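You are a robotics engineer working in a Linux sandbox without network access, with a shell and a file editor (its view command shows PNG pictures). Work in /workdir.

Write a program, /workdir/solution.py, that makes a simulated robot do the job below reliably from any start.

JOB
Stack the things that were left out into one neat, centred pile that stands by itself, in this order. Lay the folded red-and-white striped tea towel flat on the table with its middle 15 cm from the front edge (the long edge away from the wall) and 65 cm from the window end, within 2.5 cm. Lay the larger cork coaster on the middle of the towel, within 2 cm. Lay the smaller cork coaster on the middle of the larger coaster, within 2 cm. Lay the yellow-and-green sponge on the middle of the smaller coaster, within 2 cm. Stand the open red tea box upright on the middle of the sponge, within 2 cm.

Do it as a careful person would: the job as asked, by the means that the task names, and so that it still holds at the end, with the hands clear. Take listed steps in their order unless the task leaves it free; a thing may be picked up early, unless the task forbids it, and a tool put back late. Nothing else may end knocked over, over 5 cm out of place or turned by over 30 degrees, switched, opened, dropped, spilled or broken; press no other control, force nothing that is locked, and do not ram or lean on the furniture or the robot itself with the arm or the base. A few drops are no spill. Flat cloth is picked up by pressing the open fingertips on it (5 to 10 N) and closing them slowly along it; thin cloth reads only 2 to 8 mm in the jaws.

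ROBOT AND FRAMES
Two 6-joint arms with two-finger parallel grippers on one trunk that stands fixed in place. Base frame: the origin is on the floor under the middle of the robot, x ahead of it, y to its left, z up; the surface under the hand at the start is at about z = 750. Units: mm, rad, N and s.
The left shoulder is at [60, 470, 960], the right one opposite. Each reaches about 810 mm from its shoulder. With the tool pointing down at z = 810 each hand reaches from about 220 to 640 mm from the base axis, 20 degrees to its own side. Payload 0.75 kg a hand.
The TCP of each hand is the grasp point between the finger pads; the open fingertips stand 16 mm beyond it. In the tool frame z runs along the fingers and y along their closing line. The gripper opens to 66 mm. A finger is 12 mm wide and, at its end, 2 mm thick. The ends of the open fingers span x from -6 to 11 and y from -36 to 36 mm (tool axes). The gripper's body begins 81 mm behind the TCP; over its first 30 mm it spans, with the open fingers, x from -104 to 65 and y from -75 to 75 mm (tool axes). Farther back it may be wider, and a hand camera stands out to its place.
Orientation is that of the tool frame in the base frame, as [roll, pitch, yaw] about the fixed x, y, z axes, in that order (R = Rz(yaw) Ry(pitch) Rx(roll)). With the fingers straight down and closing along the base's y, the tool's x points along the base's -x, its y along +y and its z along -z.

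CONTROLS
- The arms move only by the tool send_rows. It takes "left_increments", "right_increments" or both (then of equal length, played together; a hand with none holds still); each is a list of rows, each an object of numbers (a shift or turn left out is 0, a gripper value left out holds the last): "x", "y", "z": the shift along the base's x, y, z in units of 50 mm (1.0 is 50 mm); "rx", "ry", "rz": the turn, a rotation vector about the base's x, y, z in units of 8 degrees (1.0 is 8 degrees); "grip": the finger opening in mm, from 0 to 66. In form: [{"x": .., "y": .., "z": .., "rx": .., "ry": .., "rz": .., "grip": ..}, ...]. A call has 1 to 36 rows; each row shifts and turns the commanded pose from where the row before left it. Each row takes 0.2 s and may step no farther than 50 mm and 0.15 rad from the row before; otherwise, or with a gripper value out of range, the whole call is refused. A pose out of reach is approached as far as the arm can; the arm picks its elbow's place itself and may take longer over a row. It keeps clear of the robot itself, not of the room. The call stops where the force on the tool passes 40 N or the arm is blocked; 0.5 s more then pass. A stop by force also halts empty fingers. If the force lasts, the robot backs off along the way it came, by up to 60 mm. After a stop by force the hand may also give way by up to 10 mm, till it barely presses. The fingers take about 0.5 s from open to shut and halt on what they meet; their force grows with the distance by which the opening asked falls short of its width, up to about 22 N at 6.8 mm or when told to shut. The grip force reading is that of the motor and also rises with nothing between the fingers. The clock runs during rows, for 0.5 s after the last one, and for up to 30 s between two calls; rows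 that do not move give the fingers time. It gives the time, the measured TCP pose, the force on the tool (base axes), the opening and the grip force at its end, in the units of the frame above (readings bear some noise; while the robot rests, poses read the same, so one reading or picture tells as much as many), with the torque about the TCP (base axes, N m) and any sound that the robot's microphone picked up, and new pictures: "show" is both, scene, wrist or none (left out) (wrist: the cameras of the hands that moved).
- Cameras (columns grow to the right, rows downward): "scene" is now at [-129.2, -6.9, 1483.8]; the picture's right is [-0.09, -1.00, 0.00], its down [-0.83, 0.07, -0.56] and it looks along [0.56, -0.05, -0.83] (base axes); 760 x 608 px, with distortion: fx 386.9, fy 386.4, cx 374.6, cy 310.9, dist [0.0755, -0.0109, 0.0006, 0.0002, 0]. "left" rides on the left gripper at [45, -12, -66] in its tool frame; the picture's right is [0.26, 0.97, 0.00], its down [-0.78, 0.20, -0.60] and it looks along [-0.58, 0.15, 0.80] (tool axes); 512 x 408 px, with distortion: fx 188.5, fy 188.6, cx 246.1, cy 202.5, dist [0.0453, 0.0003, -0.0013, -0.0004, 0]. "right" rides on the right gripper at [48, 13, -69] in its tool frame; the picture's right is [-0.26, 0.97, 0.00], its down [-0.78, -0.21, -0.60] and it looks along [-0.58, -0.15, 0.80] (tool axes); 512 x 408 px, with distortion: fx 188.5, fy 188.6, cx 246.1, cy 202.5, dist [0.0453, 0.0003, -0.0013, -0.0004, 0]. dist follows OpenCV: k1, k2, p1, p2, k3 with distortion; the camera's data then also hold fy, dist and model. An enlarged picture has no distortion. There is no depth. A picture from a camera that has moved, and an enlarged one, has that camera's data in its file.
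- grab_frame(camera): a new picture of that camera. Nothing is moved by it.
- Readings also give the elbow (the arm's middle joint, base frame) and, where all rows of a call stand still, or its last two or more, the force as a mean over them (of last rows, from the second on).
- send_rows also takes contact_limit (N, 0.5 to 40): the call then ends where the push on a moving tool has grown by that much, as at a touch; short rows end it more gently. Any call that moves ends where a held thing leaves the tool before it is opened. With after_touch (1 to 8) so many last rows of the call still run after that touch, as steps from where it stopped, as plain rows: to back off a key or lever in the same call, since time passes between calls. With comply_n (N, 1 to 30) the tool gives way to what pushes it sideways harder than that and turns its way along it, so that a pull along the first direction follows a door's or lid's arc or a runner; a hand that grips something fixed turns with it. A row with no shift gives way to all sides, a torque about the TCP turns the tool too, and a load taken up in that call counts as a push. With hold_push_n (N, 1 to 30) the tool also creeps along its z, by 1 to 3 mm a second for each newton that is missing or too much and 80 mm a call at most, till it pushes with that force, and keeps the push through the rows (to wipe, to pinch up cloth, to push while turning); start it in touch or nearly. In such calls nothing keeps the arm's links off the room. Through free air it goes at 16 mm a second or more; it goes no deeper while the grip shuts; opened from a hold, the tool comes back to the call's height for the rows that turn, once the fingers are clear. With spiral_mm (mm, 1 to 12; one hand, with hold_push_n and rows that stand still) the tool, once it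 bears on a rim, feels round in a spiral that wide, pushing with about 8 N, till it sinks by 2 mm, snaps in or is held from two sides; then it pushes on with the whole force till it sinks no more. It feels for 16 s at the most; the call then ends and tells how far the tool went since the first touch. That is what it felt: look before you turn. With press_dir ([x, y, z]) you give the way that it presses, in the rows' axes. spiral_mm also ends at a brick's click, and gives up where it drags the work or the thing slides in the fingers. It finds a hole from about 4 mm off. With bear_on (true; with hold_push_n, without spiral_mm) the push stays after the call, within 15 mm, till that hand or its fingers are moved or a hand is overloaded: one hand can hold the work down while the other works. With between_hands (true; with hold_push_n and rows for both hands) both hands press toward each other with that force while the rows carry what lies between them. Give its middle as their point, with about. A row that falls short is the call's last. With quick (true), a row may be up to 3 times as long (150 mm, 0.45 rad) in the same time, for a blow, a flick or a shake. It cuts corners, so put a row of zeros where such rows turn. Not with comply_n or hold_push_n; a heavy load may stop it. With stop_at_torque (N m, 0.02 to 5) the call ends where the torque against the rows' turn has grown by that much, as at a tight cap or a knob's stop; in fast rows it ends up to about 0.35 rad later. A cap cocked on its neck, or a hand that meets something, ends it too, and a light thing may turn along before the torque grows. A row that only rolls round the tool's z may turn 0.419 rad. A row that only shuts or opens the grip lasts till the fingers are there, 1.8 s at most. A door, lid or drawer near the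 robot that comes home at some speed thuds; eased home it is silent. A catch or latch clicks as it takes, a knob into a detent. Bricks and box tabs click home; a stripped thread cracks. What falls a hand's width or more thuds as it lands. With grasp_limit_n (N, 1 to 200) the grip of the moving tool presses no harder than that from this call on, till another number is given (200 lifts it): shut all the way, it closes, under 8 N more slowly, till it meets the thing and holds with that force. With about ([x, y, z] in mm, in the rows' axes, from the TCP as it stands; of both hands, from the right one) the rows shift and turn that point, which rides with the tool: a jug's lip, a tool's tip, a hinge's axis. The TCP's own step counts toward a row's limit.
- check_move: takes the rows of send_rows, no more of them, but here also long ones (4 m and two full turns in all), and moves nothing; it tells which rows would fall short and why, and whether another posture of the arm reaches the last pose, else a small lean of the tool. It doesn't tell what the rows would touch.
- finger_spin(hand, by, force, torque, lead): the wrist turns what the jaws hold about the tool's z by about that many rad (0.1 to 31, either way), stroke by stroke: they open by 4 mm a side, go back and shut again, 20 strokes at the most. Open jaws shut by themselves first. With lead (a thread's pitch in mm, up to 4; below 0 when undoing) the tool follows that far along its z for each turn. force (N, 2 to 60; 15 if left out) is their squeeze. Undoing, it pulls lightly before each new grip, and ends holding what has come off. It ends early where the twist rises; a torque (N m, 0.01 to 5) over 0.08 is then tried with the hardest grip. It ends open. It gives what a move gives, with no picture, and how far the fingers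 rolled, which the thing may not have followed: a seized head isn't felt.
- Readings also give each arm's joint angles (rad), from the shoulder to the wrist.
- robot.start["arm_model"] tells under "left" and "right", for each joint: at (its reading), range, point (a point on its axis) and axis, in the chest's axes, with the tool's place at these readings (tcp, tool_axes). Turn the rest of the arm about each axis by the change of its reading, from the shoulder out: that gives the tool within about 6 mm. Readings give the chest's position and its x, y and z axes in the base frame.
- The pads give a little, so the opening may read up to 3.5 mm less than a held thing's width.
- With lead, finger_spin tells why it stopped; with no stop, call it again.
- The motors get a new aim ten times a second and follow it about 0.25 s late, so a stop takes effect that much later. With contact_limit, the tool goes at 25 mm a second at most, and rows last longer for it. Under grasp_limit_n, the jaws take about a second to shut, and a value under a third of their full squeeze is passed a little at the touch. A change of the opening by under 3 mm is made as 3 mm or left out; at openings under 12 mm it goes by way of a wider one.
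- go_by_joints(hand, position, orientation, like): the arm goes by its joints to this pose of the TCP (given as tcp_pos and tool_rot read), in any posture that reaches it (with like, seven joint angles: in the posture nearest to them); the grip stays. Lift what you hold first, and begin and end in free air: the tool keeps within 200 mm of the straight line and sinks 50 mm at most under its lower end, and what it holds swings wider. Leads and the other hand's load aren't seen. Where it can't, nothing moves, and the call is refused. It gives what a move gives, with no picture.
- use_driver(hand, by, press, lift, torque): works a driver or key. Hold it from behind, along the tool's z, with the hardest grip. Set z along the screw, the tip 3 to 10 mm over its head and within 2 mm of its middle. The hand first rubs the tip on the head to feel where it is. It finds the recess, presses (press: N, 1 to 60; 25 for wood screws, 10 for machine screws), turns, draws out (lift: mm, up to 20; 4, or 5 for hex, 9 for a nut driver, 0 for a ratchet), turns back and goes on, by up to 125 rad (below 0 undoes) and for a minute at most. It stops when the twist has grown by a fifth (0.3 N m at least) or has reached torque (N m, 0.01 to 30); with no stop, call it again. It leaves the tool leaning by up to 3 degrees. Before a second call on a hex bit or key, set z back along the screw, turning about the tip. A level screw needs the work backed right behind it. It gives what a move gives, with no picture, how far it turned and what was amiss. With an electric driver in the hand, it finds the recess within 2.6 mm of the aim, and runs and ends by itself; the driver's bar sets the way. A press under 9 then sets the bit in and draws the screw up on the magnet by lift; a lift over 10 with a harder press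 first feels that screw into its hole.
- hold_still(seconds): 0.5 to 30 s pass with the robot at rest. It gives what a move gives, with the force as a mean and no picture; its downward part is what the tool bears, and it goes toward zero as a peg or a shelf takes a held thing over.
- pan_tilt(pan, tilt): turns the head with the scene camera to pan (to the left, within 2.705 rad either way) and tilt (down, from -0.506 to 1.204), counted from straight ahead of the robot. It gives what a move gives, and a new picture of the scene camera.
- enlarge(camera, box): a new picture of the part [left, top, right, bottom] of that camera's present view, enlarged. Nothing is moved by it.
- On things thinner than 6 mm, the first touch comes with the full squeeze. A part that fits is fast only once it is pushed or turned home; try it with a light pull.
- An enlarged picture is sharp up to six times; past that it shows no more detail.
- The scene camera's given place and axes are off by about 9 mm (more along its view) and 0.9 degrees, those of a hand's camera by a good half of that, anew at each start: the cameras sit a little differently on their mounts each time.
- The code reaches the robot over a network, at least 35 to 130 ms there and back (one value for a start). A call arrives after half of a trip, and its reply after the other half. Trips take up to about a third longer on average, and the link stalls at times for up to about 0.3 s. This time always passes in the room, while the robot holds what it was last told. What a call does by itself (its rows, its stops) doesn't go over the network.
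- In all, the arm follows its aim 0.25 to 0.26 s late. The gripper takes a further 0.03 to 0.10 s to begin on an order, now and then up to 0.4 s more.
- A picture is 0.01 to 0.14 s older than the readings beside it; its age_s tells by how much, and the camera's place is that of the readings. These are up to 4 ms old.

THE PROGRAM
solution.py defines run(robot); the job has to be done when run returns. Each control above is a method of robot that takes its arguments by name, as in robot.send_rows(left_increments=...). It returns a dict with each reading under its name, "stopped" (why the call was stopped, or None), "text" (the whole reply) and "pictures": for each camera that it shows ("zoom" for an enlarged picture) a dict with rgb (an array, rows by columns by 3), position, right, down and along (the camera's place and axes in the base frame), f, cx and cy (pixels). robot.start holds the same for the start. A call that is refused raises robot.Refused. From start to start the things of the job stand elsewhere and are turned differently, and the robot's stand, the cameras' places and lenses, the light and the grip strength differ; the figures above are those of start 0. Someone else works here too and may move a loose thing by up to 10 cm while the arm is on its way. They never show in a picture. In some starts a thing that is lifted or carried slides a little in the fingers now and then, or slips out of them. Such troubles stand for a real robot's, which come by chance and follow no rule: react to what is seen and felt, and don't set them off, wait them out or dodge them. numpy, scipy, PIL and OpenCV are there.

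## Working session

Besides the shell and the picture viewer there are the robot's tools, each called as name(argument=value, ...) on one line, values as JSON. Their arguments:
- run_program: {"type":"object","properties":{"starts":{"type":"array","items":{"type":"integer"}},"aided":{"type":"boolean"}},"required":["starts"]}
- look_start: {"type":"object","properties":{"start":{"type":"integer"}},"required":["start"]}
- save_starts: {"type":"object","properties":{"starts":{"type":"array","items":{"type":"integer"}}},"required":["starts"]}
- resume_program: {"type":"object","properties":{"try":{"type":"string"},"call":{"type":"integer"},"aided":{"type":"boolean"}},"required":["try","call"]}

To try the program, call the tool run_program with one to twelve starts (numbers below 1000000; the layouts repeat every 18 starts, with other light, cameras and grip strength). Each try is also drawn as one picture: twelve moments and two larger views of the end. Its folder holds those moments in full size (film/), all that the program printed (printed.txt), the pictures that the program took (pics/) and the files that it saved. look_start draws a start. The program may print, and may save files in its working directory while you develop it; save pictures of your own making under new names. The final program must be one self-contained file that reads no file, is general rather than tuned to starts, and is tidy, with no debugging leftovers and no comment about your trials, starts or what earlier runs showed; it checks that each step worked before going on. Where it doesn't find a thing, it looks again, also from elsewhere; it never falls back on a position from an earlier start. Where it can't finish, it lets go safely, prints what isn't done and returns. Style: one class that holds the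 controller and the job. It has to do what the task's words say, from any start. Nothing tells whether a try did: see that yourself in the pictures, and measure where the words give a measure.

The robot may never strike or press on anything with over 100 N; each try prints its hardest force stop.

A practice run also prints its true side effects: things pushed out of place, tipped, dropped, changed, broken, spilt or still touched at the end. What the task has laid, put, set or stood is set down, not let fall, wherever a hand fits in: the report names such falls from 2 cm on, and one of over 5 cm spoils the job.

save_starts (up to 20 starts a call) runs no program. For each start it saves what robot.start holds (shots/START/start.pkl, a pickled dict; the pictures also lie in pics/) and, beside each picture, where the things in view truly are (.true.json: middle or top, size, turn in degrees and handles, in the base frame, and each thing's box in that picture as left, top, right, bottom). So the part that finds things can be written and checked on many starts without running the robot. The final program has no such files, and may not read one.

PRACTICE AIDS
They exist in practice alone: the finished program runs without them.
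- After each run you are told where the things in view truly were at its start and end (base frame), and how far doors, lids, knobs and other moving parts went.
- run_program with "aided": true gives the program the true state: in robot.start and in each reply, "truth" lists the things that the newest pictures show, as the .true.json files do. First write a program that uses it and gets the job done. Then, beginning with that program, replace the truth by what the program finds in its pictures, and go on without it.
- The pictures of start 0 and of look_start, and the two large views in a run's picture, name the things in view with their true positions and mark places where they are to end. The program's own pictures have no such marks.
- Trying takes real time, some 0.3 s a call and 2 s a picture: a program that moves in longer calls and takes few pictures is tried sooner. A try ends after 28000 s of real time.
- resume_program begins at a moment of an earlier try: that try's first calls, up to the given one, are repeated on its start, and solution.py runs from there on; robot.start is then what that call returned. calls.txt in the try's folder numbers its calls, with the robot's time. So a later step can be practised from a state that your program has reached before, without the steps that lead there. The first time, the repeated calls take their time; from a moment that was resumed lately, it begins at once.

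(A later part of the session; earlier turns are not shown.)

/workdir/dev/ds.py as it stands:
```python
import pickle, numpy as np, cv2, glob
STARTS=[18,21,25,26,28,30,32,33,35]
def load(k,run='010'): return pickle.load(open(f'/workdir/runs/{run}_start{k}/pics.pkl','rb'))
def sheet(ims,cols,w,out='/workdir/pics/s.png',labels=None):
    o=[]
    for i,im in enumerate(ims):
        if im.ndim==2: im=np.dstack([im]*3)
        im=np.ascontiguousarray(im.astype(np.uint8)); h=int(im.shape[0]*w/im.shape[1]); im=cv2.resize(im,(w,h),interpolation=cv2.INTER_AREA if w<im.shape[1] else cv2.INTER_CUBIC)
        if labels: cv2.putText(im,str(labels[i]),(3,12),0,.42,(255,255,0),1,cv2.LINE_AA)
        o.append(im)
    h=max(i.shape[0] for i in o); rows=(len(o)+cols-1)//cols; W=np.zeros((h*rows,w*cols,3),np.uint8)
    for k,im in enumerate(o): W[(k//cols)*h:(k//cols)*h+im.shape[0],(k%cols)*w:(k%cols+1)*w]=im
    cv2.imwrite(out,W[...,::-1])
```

```bash
cd /workdir; cat dev/tail.py; cat dev/mk.py; cat dev/show.py
```

```text
# ======== development tail (not part of the final program) ========
import pickle, traceback, time
np.set_printoptions(precision=1, suppress=True, linewidth=200)
_LOG, _VIEWS, _T = [], [], {}
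def _say(*a): _LOG.append(' '.join(str(x) for x in a))
_fit, _make, _edge = fit, make_view, table_edge
def make_view(p):
    v = _make(p); v.no = len(_VIEWS); _VIEWS.append(dict(picture=p, fits=[], state=_T.get('state'), truth=_T.get('truth'), call=_T.get('n'))); return v
def fit(view, mask, parts, at, rot, *a, **k):
    r = _fit(view, mask, parts, at, rot, *a, **k); V = _VIEWS[view.no]
    V['blind'] = np.packbits(view.blind > 0); V['cam'] = (view.position, view.axes)
    V['fits'].append(dict(px=[outline(view, r.at + p @ r.rot.T)[1] for p in parts], at=r.at, rot=r.rot, at0=at, rot0=rot, support=r.support, share=r.share)); return r
def table_edge(*a):
    r = _edge(*a); _say('   edge', r and (r[0], r[1] * 100)); return r
def _brief(x):
    if isinstance(x, Record):
        if hasattr(x, 'name'): return x.name
        if hasattr(x, 'no'): return 'view%d' % x.no
        if hasattr(x, 'at'): return '<%s yaw %.0f tilt %.1f%s>' % (x.at, bearing(x.rot[:, 0]) / DEG, np.arccos(np.clip(x.rot[2, 2], -1, 1)) / DEG, ' sup %.2f sh %.2f' % (x.support, x.share) if hasattr(x, 'share') else '')
    if isinstance(x, np.ndarray) and x.ndim == 2: return 'R'
    if isinstance(x, list): return '[' + ', '.join(_brief(y) for y in x) + ']'
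    return str(x)
def _true(kind, near):
    c = [t for t in _T.get('truth') or [] if kind.name in t['name']]
    if not c: return ''
    t = min(c, key=lambda t: np.linalg.norm(np.array(t['centre']) - near)); return 'TRUE %s yaw %s tilt %s' % (t['centre'], t.get('yaw'), t.get('tilt'))
def _wrap(name):
    f = getattr(PileJob, name)
    def g(self, *a, **k):
        if name.startswith(('lay_', 'take_s', 'pinch', 'slide', 'let_go', 'lower', 'rescue')): _say('==', name, *map(_brief, a[:2]))
        try: r = f(self, *a, **k)
        except Exception as e:
            if not getattr(e, 'told', 0): _say('!!', name, repr(e)); e.told = 1
            raise
        if name in ('move', 'swing_to', 'grip'):
            h = a[0]; _say('  #%d' % _T['n'], name, h[0], self.pose(h)[0], '' if name == 'grip' else self.pose(h)[0] - a[1], 'F', np.round(self.state[h + '_wrist_force']), 'op', self.opening(h), self.state[h + '_grasp_force'], np.round(self.joints(h) / DEG).astype(int))
        elif name == 'measure': _say(' v%d measure' % (len(_VIEWS) - 1), a[0].name, 'exp', a[1], _brief(r), _true(a[0], a[1]))
        elif name == 'hand_look': F = _VIEWS[-1]['fits'][-1]; _say(' v%d look' % (len(_VIEWS) - 1), a[0].name, 'exp', a[1], _brief(r), 'sup %.2f sh %.2f' % (F['support'], F['share']), 'skew', turn_of(self.skew['left']) / DEG, _true(a[0], a[1]))
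        elif name == 'hand_view' and _VIEWS[-1]['fits']: F = _VIEWS[-1]['fits'][-1]; _say(' v%d fingers' % (len(_VIEWS) - 1), F['at'], 'sh %.2f' % F['share'])
        elif name == 'calibrate_head': _say('head', turn_of(self.head_turn) / DEG * 10, self.head_shift)
        elif name in ('find_goal', 'watch'): _say('  ', name, _brief(r), 'offset', self.offset)
        return r
    setattr(PileJob, name, g)
for _n in [n for n in vars(PileJob) if n in ('move', 'swing_to', 'grip', 'measure', 'hand_look', 'hand_view', 'calibrate_head', 'find_goal', 'watch', 'slide', 'let_go', 'lower') or n.startswith(('lay_', 'take_s', 'pinch', 'rescue'))]: _wrap(_n)
_call = PileJob.call
def _logged(self, control, **k):
    r = _call(self, control, **k); _T['n'] = _T.get('n', 0) + 1; _T['state'] = {k: v for k, v in self.state.items() if k not in ('pictures', 'text', 'truth', 'arm_model')}
    if r.get('pictures'): _T['truth'] = r.get('truth')
    if r.get('stopped'): _say('  STOP', r['stopped'], '|', r['text'][:300])
    if 'sound' in r and r['sound']: _say('  SOUND', r['sound'])
    return r
PileJob.call = _logged
def run(robot):
    job = PileJob(robot)
    try: (EXPERIMENT if 'EXPERIMENT' in globals() else PileJob.run)(job)
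    except Exception: _say(traceback.format_exc()); print(traceback.format_exc()[-400:])
    finally:
        _say('t', job.state['t']); open('log.txt', 'w').write('\n'.join(_LOG) + '\n')
        for V in _VIEWS: V['picture'] = dict(V['picture'], rgb=cv2.imencode('.png', V['picture']['rgb'])[1])
        pickle.dump(_VIEWS, open('views.pkl', 'wb'))
import sys
s=open('/workdir/dev/final.py').read()
if 'clean' not in sys.argv:
    s+=open('/workdir/dev/tail.py').read()
    for f in sys.argv[1:]: s+='\n'+open(f).read()
open('/workdir/solution.py','w').write(s); compile(s,'solution.py','exec')
# python3 dev/show.py RUNDIR cols width v1 v2-v5 ...
import sys; sys.path.insert(0,'/workdir/dev')
from ds import *
def views(run):
    V=pickle.load(open(f'/workdir/runs/{run}/views.pkl','rb'))
    for v in V: v['picture']['rgb']=cv2.imdecode(v['picture']['rgb'],1)
    return V
def drawn(v):
    im=v['picture']['rgb'].copy()
    if 'blind' in v:
        b=np.unpackbits(v['blind'])[:im.shape[0]*im.shape[1]].reshape(im.shape[:2]); cv2.drawContours(im,cv2.findContours(b,cv2.RETR_LIST,cv2.CHAIN_APPROX_NONE)[0],-1,(60,60,255),1)
    for f in v['fits']:
        for px in f['px']:
            for p in px[::2]: cv2.circle(im,tuple(np.int32(np.round(p))),1,(0,255,255),-1)
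    return im
if __name__=='__main__':
    ims=[];lab=[]; cols,w=int(sys.argv[1]),int(sys.argv[2])
    for a in sys.argv[3:]:
        if '_' in a: V=views(a); r=a; continue
        for i in (range(int(a.split('-')[0]),min(int(a.split('-')[1])+1,len(V))) if '-' in a else [int(a)]):
            ims.append(drawn(V[i])); lab.append(f'{r[-8:]} v{i} '+' '.join('%.2f'%f['share'] for f in V[i]['fits']))
    sheet(ims,cols,w,labels=lab)
```

```bash
cd /workdir; sed -n 285,490p dev/final.py
```

```text
    scores = []
    for rot in rots:
        rim = outline(view, middle + kind.shape @ rot.T, 12.)[0] - middle
        core, inner, outer = (sample(hopeful, project(view, places[:, None] + k * rim), .4).mean(1)
                              for k in (.5, .85, 1.15))
        scores.append(core / 2 + inner - outer)
    best, scores, fits = np.argmax(scores, 0), np.max(scores, 0), []
    while len(fits) < count and scores.max() > .35:
        i = scores.argmax()
        fits.append(fit(view, mask, [kind.shape], places[i], rots[best[i]], spread, twist, kind.slack))
        scores[np.linalg.norm(places - places[i], axis=1) < 70] = 0
    return sorted(fits, key=lambda found: -found.share)


def level(view):
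    """The turn of the camera that makes the room's straight edges run along the base's axes."""
    ends = cv2.createLineSegmentDetector().detect(cv2.cvtColor(view.raw, cv2.COLOR_RGB2GRAY))[0].reshape(-1, 4)
    length = np.linalg.norm(ends[:, :2] - ends[:, 2:], axis=1)
    ends, length = ends[length > 25], length[length > 25]
    planes = np.cross(rays(view, ends[:, :2]), rays(view, ends[:, 2:]))
    planes /= np.linalg.norm(planes, axis=1, keepdims=True)
    fix = np.zeros(3)
    for width in DEG * np.array([1.5, 1.5, 1, 1, .6, .6, .4, .4]):
        normals = planes @ turn(fix).T
        axes = np.eye(3)[np.abs(normals).argmin(1)]
        miss, slope = (normals * axes).sum(1), np.cross(normals, axes)
        weighted = slope.T * (np.minimum(length, 150) / 30)**2 / (1 + (miss / width)**2)**2
        fix = fix - np.linalg.solve(weighted @ slope + np.eye(3), weighted @ miss + fix)
    return turn(fix)


def table_edge(view, origin, outward, near, far, half_length):
    """The first long straight edge where the light top ends: its distance and outward normal."""
    steps, along = np.arange(near, far, 1.5), np.linspace(-half_length, half_length, 61)
    slants = [turn(UP * angle) @ outward for angle in np.arange(-4, 4.1, .5) * DEG]
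    wide = int(np.ceil(1. / scale_at(view, origin + outward * near)))
    shade, drops = np.ascontiguousarray(view.rgb[..., 2]), []
    for normal in slants:
        pixels = project(view, origin + steps[:, None] * normal + along[:, None, None] * np.cross(UP, normal))
        values, clear = sample(shade, pixels), sample(view.blind, pixels, 1) == 0
        usable = clear[:, :-2 * wide] & clear[:, 2 * wide:]
        drop = values[:, :-2 * wide] - values[:, 2 * wide:]
        drops.append((usable * drop).sum(0) / np.maximum(usable.sum(0), 15))
    drops = np.array(drops)
    strong = np.flatnonzero(drops.max(0) > .13)
    if not len(strong):
        return None
    drops = drops[:, strong[0]:strong[0] + 12]
    slant, step = np.unravel_index(drops.argmax(), drops.shape)
    return steps[strong[0] + step + wide], slants[slant]


# ---------------------------------------------------------------- controller and job

class PileJob:
    """Drives the two soft arms and builds the pile.

    Places of things are kept as the scene camera sees them; adding self.offset gives them as
    the arms read them. Hand poses are those of the middle between the fingertips.
    """

    def __init__(self, robot):
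        self.robot = robot
        self.state = dict(robot.start)
        self.aim = {hand: self.tcp(hand) for hand in SIDE}
        self.trim = {hand: np.zeros((2, 6)) for hand in SIDE}
        self.skew = {hand: np.eye(3) for hand in SIDE}
        self.head_turn, self.head_shift, self.offset = np.eye(3), np.zeros(3), np.zeros(3)
        self.scene = self.mount = self.goal = self.holder = None
        self.pile = []

    # ------------------------------------------------------------ moving

    def call(self, control, **arguments):
        reply = getattr(self.robot, control)(**arguments)
        self.state.update(reply)
        return reply

    def tcp(self, hand):
        return (np.array(self.state[hand + '_tcp_pos'], float),
                Rotation.from_euler('xyz', self.state[hand + '_tool_rot']).as_matrix())

    def joints(self, hand):
        return np.delete(self.state[hand + '_joint angles'], 2)

    def opening(self, hand):
        return self.state[hand + '_opening']

    def pose(self, hand):
        """The fingertips' place and the hand's orientation, with the skew that its camera saw."""
        tcp, rot = self.tcp(hand)
        rot = self.skew[hand] @ rot
        return tcp + rot @ TIP, rot

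    def as_read(self, hand, tip, rot):
        return tip - rot @ TIP, self.skew[hand].T @ rot

    def play(self, hand, rows, **options):
        for i in range(0, len(rows), 36):
            stopped = self.call('send_rows', **{hand + '_increments': rows[i:i + 36]}, **options)['stopped']
            if stopped:
                self.aim[hand] = self.tcp(hand)
                raise RuntimeError('the %s arm was stopped (%s)' % (hand, stopped))

    def move(self, hand, tip, rot=None, step=20., count=None, grip=None, free=True, **options):
        """A straight move, with each joint's command set ahead by what it trails.

        A free move, which touches nothing, also trims the model of these lags.
        """
        end, end_rot = self.as_read(hand, tip, self.pose(hand)[1] if rot is None else rot)
        start, start_rot = self.tcp(hand)
        swing = turn_of(end_rot @ start_rot.T)
        count = count or int(max(np.linalg.norm(end - start) / step, np.linalg.norm(swing) / .1)) + 1
        q = mark = joints_for(hand, start, start_rot, self.joints(hand)[3])
        lag, way, commands = joints_for(hand, *self.aim[hand], q[3]) - q, np.zeros(6), []
        for share in np.arange(1, count + 1) / count:
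            ahead = joints_for(hand, start + (end - start) * share, turn(swing * share) @ start_rot, q[3])
            moved = np.abs(ahead - mark) > .06 * DEG
            way, mark = np.where(moved, np.sign(ahead - mark), way), np.where(moved, ahead, mark)
            new_lag = np.select([way > 0, way < 0], list(friction_lags(hand, ahead) + self.trim[hand]), lag)
            if not commands and np.abs(new_lag - lag).max() > .8 * DEG:
                commands.append(pose_at(hand, q + new_lag))
            q, lag = ahead, new_lag
            commands.append(pose_at(hand, q + lag))
        rows = []
        for (here, here_rot), (there, there_rot) in zip([self.aim[hand]] + commands, commands):
            shift, spin = there - here, turn_of(there_rot @ here_rot.T)
            parts = int(max(np.linalg.norm(shift) / 48, np.linalg.norm(spin) / .145)) + 1
            values = (np.r_[shift / 50, spin / (8 * DEG)] / parts).tolist()
            rows += [dict(zip(('x', 'y', 'z', 'rx', 'ry', 'rz'), values)) for _ in range(parts)]
        if grip is not None:
            for row, width in zip(rows, np.linspace(self.opening(hand), grip, len(rows) + 1)[1:]):
                row['grip'] = float(np.clip(width, 0, OPEN))
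        self.play(hand, rows + [{}], **options)
        self.aim[hand] = commands[-1]
        if free:
            miss = q - joints_for(hand, *self.tcp(hand), q[3])
            miss[[3, 5]] *= abs(np.sin(q[4]))
            self.trim[hand] = np.clip(self.trim[hand] + .8 * miss * [way > 0, way < 0], -.8 * DEG, .8 * DEG)

    def settle(self, hand, tip, rot, within=1.5, step=15.):
        for _ in range(4):
            self.move(hand, tip, rot, step)
            if np.linalg.norm(self.pose(hand)[0] - tip) < within:
                break

    def swing_to(self, hand, tip, rot):
        """Goes by the joints, high above the table; this also sets the command anew."""
        self.skew[hand] = np.eye(3)
        q = joints_for(hand, *self.as_read(hand, tip, rot))
        q = q + np.where(q > self.joints(hand), *friction_lags(hand, q))
        tcp, rot = pose_at(hand, q)
        reply = self.call('go_by_joints', hand=hand, position=tcp.tolist(), like=np.insert(q, 2, 0).tolist(),
                          orientation=Rotation.from_matrix(rot).as_euler('xyz').tolist())
        self.aim[hand] = self.tcp(hand) if reply['stopped'] else (tcp, rot)
        if reply['stopped']:
            raise RuntimeError('the %s arm was stopped (%s)' % (hand, reply['stopped']))

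    def grip(self, hand, width, count=1, wait=3, **options):
        widths = np.linspace(self.opening(hand), width, count + 1)[1:].clip(0, OPEN)
        self.play(hand, [{'grip': float(w)} for w in widths] + [{}] * wait, **options)

    def rise(self, hand, height=960.):
        tip = self.pose(hand)[0]
        if tip[2] < height - 30:
            self.move(hand, at_height(tip, height), step=25., free=False)

    def park(self, hand):
        """Takes the hand up and aside, out of the scene camera's way."""
        place = np.array([320., -430. * SIDE[hand], 1055.])
        if np.linalg.norm(self.pose(hand)[0] - place) > 40:
            self.rise(hand)
            self.swing_to(hand, place, tool(0, 90 * DEG))

    # ------------------------------------------------------------ looking

    def scene_view(self, picture):
        view = make_view(picture)
        view.position, view.axes = view.position + self.head_shift, self.head_turn @ view.axes
        for hand in SIDE:
            tip, rot = self.pose(hand)
            for part in fingers(self.opening(hand), 90) + HAND_PARTS:
                blank_out(view, tip - self.offset + (part - TIP) @ rot.T, 5 * scale_at(view, tip))
        return view

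    def survey(self):
        self.scene = self.scene_view(self.call('grab_frame', camera='scene')['pictures']['scene'])

    def close_up(self, point, radius=150.):
        height, width = self.scene.blind.shape
        half = max(radius * scale_at(self.scene, point), width / 12) * np.array([1, height / width])
        middle = np.clip(project(self.scene, point), half, [width, height] - half)
        box = np.r_[middle - half, middle + half].astype(int).tolist()
        return self.scene_view(self.call('enlarge', camera='scene', box=box)['pictures']['zoom'])

    def hand_view(self):
        """A picture of the left hand's camera, whose place is first found from the fingers in it."""
        view = make_view(self.call('grab_frame', camera='left')['pictures']['left'])
        tcp, rot = self.tcp('left')
        view.position, view.axes = self.mount or (rot.T @ (view.position - tcp), rot.T @ view.axes)
        if self.mount is None:
            seen = Record(at=np.zeros(3), rot=np.eye(3))
            for _ in range(2):
                seen = fit(view, view.colours['finger'].astype(np.float32), fingers(self.opening('left'), 30),
                           seen.at, np.eye(3), 6., .3, .5, gap=1.)
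            view.position, view.axes = seen.rot.T @ (view.position - seen.at), seen.rot.T @ view.axes
```

```bash
cd /workdir; cat runs/011_start1/log.txt | cut -c1-220; cat dev/ds.py; cat dev/t4.py
```

```text
  #1 swing_to l [ 320.6  429.6 1054.9] [ 0.6 -0.4 -0.1] F [12. -3.  4.] op 66.0 0.1 [  9 -17 106   0  91   9]
  #2 swing_to r [ 320.6 -429.7 1054.3] [ 0.6  0.3 -0.7] F [13.  3.  6.] op 66.0 0.0 [  9 -18 106   0  91   9]
 v2 measure sponge exp [526.4 290.2 761.5] <[521.3 285.9 766.7] yaw 90 tilt 0.0 sup 1.00 sh 1.00> TRUE [517.0, 289.0, 766.0] yaw None tilt None
head [ 0.1 -6.1  0.3] [-0.  -0.  -0.7]
== lay_towel
 v4 measure tea towel exp [334.6 246.8 758.6] <[331.9 247.9 758.5] yaw 19 tilt 0.5 sup 0.70 sh 0.70> TRUE [327.0, 249.0, 758.0] yaw -161.0 tilt 0
   edge (np.float64(848.0), array([   0., -100.,    0.]))
  #9 swing_to l [352.8 277.6 990.2] [ 0.8 -0.3  0.2] F [-11.   8.  -3.] op 66.0 0.1 [ 34  -1 101   0  80 -56]
 v5 fingers [ 2.4 -0.6 -9.4] sh 0.44
 v5 look tea towel exp [331.9 247.9 758.5] <[314.4 255.2 757.5] yaw 24 tilt 0.0> sup 0.95 sh 0.88 skew [6.1 3.  0. ] TRUE [327.0, 249.0, 758.0] yaw -161.0 tilt 0
   edge (np.float64(56.5), array([-100. ,    1.7,    0. ]))
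   find_goal [425.4  49.9 750. ] offset [0. 0. 0.]
== slide tea towel <[331.9 247.9 758.5] yaw 19 tilt 0.5 sup 0.70 sh 0.70>
  #11 swing_to l [333.1 248.2 917.8] [ 1.1  0.3 -0.7] F [ 2. -1.  7.] op 66.0 0.0 [ 39   4 110   0  66   3]
  #12 move l [330.8 246.4 789.2] [-1.2 -1.5  0.2] F [ 2. -1.  6.] op 66.0 0.1 [ 39  18 119   0  42   4]
 v6 measure tea towel exp [331.9 247.9 758.5] <[333.5 248.6 758.7] yaw 20 tilt 0.5 sup 0.66 sh 0.47> TRUE [327.0, 249.0, 758.0] yaw -161.0 tilt 0
  #15 move l [428.8  47.7 763.3] [ 4.5 -0.4 -1.9] F [-9. 14. 12.] op 65.8 0.0 [49 55 55  0 69 -6]
 v7 measure tea towel exp [430.   49.5 758.5] <[430.9  54.  758.7] yaw 4 tilt 0.5 sup 0.73 sh 0.48> TRUE [425.0, 55.0, 756.0] yaw -176.0 tilt 1
  #17 move l [430.8  43.  763.7] [ 7.4 -0.7  0.4] F [ 14. -10.   6.] op 65.7 0.0 [49 55 56  0 67 -5]
 v8 measure tea towel exp [432.9  49.2 758.7] <[432.4  49.3 758.9] yaw 5 tilt 0.5 sup 0.74 sh 0.48> TRUE [426.0, 50.0, 756.0] yaw -176.0 tilt 0
  #19 move l [432.6  39.4 763.2] [ 8.7 -4.2 -0.6] F [ 13. -11.  10.] op 65.7 0.1 [49 54 58 -1 64 -5]
 v9 measure tea towel exp [434.2  45.7 758.9] <[433.9  43.1 759.2] yaw 5 tilt 0.6 sup 0.79 sh 0.56> TRUE [428.0, 46.0, 756.0] yaw -175.0 tilt 1
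  #21 move l [435.7  34.7 765.1] [ 11.6 -11.5   1.9] F [ 18. -18.   7.] op 65.4 0.1 [49 52 62  0 58 -4]
 v10 measure tea towel exp [437.1  38.4 759.2] <[437.3  36.7 759.4] yaw 5 tilt 0.6 sup 0.69 sh 0.49> TRUE [431.0, 41.0, 756.0] yaw -175.0 tilt 0
  #23 move l [435.2  31.2 925.9] [ -0.6  -3.5 -34.1] F [-15.  18.  -6.] op 66.0 0.0 [50 43 46  0 82 -4]
  #24 move l [436.9  29.5 926.4] [  1.8  -1.7 -33.6] F [-17.  20.  -6.] op 66.0 0.1 [50 45 44  0 84 -4]
  #25 swing_to l [ 320.2  428.  1055. ] [ 0.2 -2.   0. ] F [12. -4.  4.] op 66.0 0.0 [  9 -18 106   0  91   9]
 v11 measure tea towel exp [425.4  49.9 758.5] <[438.9  35.4 758.5] yaw 5 tilt 0.4 sup 0.67 sh 0.67> TRUE [434.0, 37.0, 758.0] yaw -175.0 tilt 0
== slide tea towel <[438.9  35.4 758.5] yaw 5 tilt 0.4 sup 0.67 sh 0.67>
  #27 swing_to l [438.8  35.6 918.4] [-0.   0.2 -0.1] F [-14.  16.  -4.] op 66.0 0.0 [ 49  58  19   0 103   6]
  #28 move l [438.5  37.3 787.3] [-0.4  1.9 -1.7] F [ 3. -5.  4.] op 66.0 0.1 [49 58 45  0 77  6]
 v12 measure tea towel exp [438.9  35.4 758.5] <[440.2  35.9 758.8] yaw 5 tilt 0.4 sup 0.71 sh 0.48> TRUE [434.0, 37.0, 758.0] yaw -175.0 tilt 0
  #31 move l [432.1  44.6 764.8] [ 5.7 -5.8  0.4] F [ 11. -14.  -1.] op 65.9 0.1 [49 54 57  0 66  2]
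 v13 measure tea towel exp [431.2  44.1 758.5] <[432.3  41.  758.6] yaw 2 tilt 0.4 sup 0.71 sh 0.47> TRUE [426.0, 46.0, 757.0] yaw -178.0 tilt 0
  #33 move l [434.3  43.1 764.7] [  9.1 -10.4  -0.1] F [  7. -10.   9.] op 65.9 0.1 [49 52 62  1 60  1]
 v14 measure tea towel exp [434.5  39.5 758.6] <[433.2  39.8 758.8] yaw 3 tilt 0.4 sup 0.72 sh 0.49> TRUE [427.0, 44.0, 757.0] yaw -177.0 tilt 0
  #35 move l [438.3  39.7 765.4] [ 11.8 -13.5   0.7] F [ 14. -16.   8.] op 66.0 0.1 [48 49 67  1 53  1]
 v15 measure tea towel exp [437.3  36.4 758.8] <[437.1  35.2 758.9] yaw 3 tilt 0.5 sup 0.72 sh 0.49> TRUE [431.0, 40.0, 756.0] yaw -178.0 tilt 0
  #37 move l [440.   39.3 766. ] [ 13.3 -15.2   0.6] F [ 15. -18.   9.] op 65.8 0.0 [48 47 73  1 45  1]
 v16 measure tea towel exp [438.7  34.7 758.9] <[438.4  33.3 759. ] yaw 3 tilt 0.5 sup 0.72 sh 0.49> TRUE [432.0, 38.0, 756.0] yaw -178.0 tilt 0
  #39 move l [440.5  41.  927.2] [  0.6   1.7 -32.8] F [-1. -1. -8.] op 66.0 0.1 [48 35 63  1 67  1]
  #40 move l [439.9  42.9 927.2] [ -0.7   1.9 -32.8] F [ 0. -0. -9.] op 66.0 0.0 [48 34 64  1 66  1]
  #41 swing_to l [ 320.8  430.7 1055.4] [0.8 0.7 0.4] F [12. -2.  4.] op 66.0 0.0 [  9 -18 106   0  91   8]
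 v17 measure tea towel exp [425.4  49.9 758.5] <[441.3  30.3 758.6] yaw 3 tilt 0.3 sup 0.62 sh 0.62> TRUE [435.0, 34.0, 758.0] yaw -178.0 tilt 0
== slide tea towel <[441.3  30.3 758.6] yaw 3 tilt 0.3 sup 0.62 sh 0.62>
!! swing_to RuntimeError('a pose is out of reach')
== let_go
== lay_towel
 v19 measure tea towel exp [441.7  31.8 758.5] <[441.3  30.4 758.6] yaw 3 tilt 0.4 sup 0.62 sh 0.62> TRUE [435.0, 34.0, 758.0] yaw -178.0 tilt 0
== slide tea towel <[441.3  30.4 758.6] yaw 3 tilt 0.4 sup 0.62 sh 0.62>
!! swing_to RuntimeError('a pose is out of reach')
== let_go
== lay_towel
 v21 measure tea towel exp [441.7  31.8 758.5] <[441.3  30.3 758.6] yaw 3 tilt 0.4 sup 0.62 sh 0.62> TRUE [435.0, 34.0, 758.0] yaw -178.0 tilt 0
== slide tea towel <[441.3  30.3 758.6] yaw 3 tilt 0.4 sup 0.62 sh 0.62>
!! swing_to RuntimeError('a pose is out of reach')
== let_go
Traceback (most recent call last):
  File "solution.py", line 850, in run
    try: (EXPERIMENT if 'EXPERIMENT' in globals() else PileJob.run)(job)
         ~~~~~~~~~~~~~~~~~~~~~~~~~~~~~~~~~~~~~~~~~~~~~~~~~~~~~~~~~~^^^^^
  File "solution.py", line 784, in run
    self.attempt(TOWEL, self.lay_towel)
    ~~~~~~~~~~~~^^^^^^^^^^^^^^^^^^^^^^^
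  File "solution.py", line 778, in attempt
    raise RuntimeError('gave up on the ' + kind.name)
RuntimeError: gave up on the tea towel

t 49.6
import pickle, numpy as np, cv2, glob
STARTS=[18,21,25,26,28,30,32,33,35]
def load(k,run='010'): return pickle.load(open(f'/workdir/runs/{run}_start{k}/pics.pkl','rb'))
def sheet(ims,cols,w,out='/workdir/pics/s.png',labels=None):
    o=[]
    for i,im in enumerate(ims):
        if im.ndim==2: im=np.dstack([im]*3)
        im=np.ascontiguousarray(im.astype(np.uint8)); h=int(im.shape[0]*w/im.shape[1]); im=cv2.resize(im,(w,h),interpolation=cv2.INTER_AREA if w<im.shape[1] else cv2.INTER_CUBIC)
        if labels: cv2.putText(im,str(labels[i]),(3,12),0,.42,(255,255,0),1,cv2.LINE_AA)
        o.append(im)
    h=max(i.shape[0] for i in o); rows=(len(o)+cols-1)//cols; W=np.zeros((h*rows,w*cols,3),np.uint8)
    for k,im in enumerate(o): W[(k//cols)*h:(k//cols)*h+im.shape[0],(k%cols)*w:(k%cols+1)*w]=im
    cv2.imwrite(out,W[...,::-1])
import sys,time; sys.path.insert(0,'/workdir/dev')
from ds import *; from final import *
np.set_printoptions(precision=1,suppress=True,linewidth=200)
cams=pickle.load(open('/workdir/dev/cams.pkl','rb'))
for k in STARTS:
    P=load(k); T=P[1]['truth']; v=make_view(P[1]); v.position,F=cams[k]; v.axes=F@v.axes; x0=[t for t in T if t['name']=='table'][0]['top'][0]-380
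    print(k,end=' ')
    for kind,h,rise,n in((TOWEL,None,.5,1),(COASTER,830,60,2),(SPONGE,None,12,1),(BOX,None,.5,1)):
        t0=time.time(); places=grid([480,0,h or TABLE+kind.half],[330,580,0],10.); rots=[turn(UP*a) for a in np.arange(0,kind.period+1e-3,15*DEG)]
        fs=locate(v,kind,places,rots,[20,20,rise],[.2,.2,10],n+3); tr=[np.array(t['centre']) for t in T if kind.name in t['name']]
        print(kind.name,[(int(min(np.linalg.norm(f.at-c) for c in tr)),round(float(f.share),2)) for f in fs],end=' ')
    c=np.array([t for t in T if 'towel' in t['name']][0]['centre']); foot=at_height(c,750)
    w=table_edge(v,foot+250*AHEAD,-LEFT,350,1400,280); print('\n    window',w and (foot[1]-w[0],w[1]*100),end=' ')
    for i in(6,7,9,10,13):
        p=P[i]; s=p['state']; tcp=np.array(s['left_tcp_pos']); R=Rotation.from_euler('xyz',s['left_tool_rot']).as_matrix(); u=make_view(p); u.position,u.axes=R.T@(u.position-tcp),R.T@u.axes
        seen=Record(at=np.zeros(3))
        for _ in range(2): seen=fit(u,u.colours['finger'].astype(np.float32),fingers(66,30),seen.at,np.eye(3),6.,.3,.5,gap=1.)
        print(seen.at,'%.2f'%seen.share,end=' ')
    print()
```

View /workdir/start0/pics/000_scene.png

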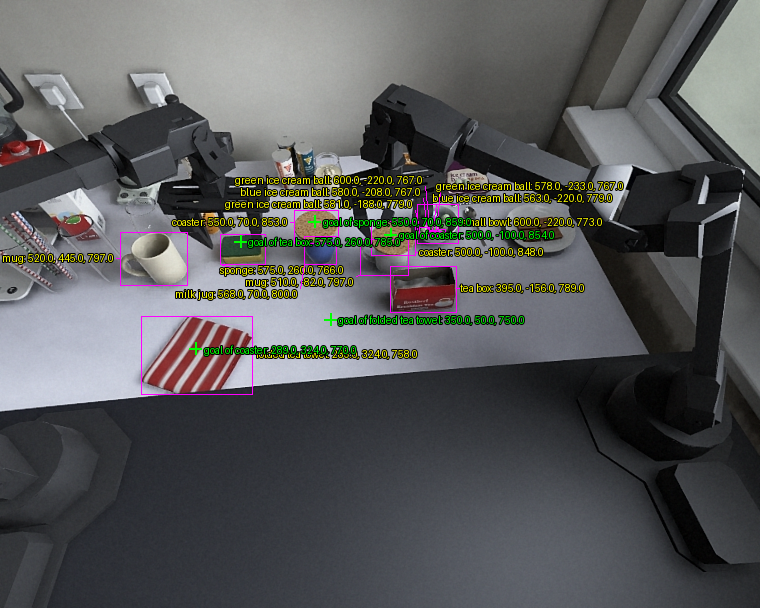

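```bash
cd /workdir; python3 dev/show.py 2 700 011_start1 3 5
```

```text
(no output)
```

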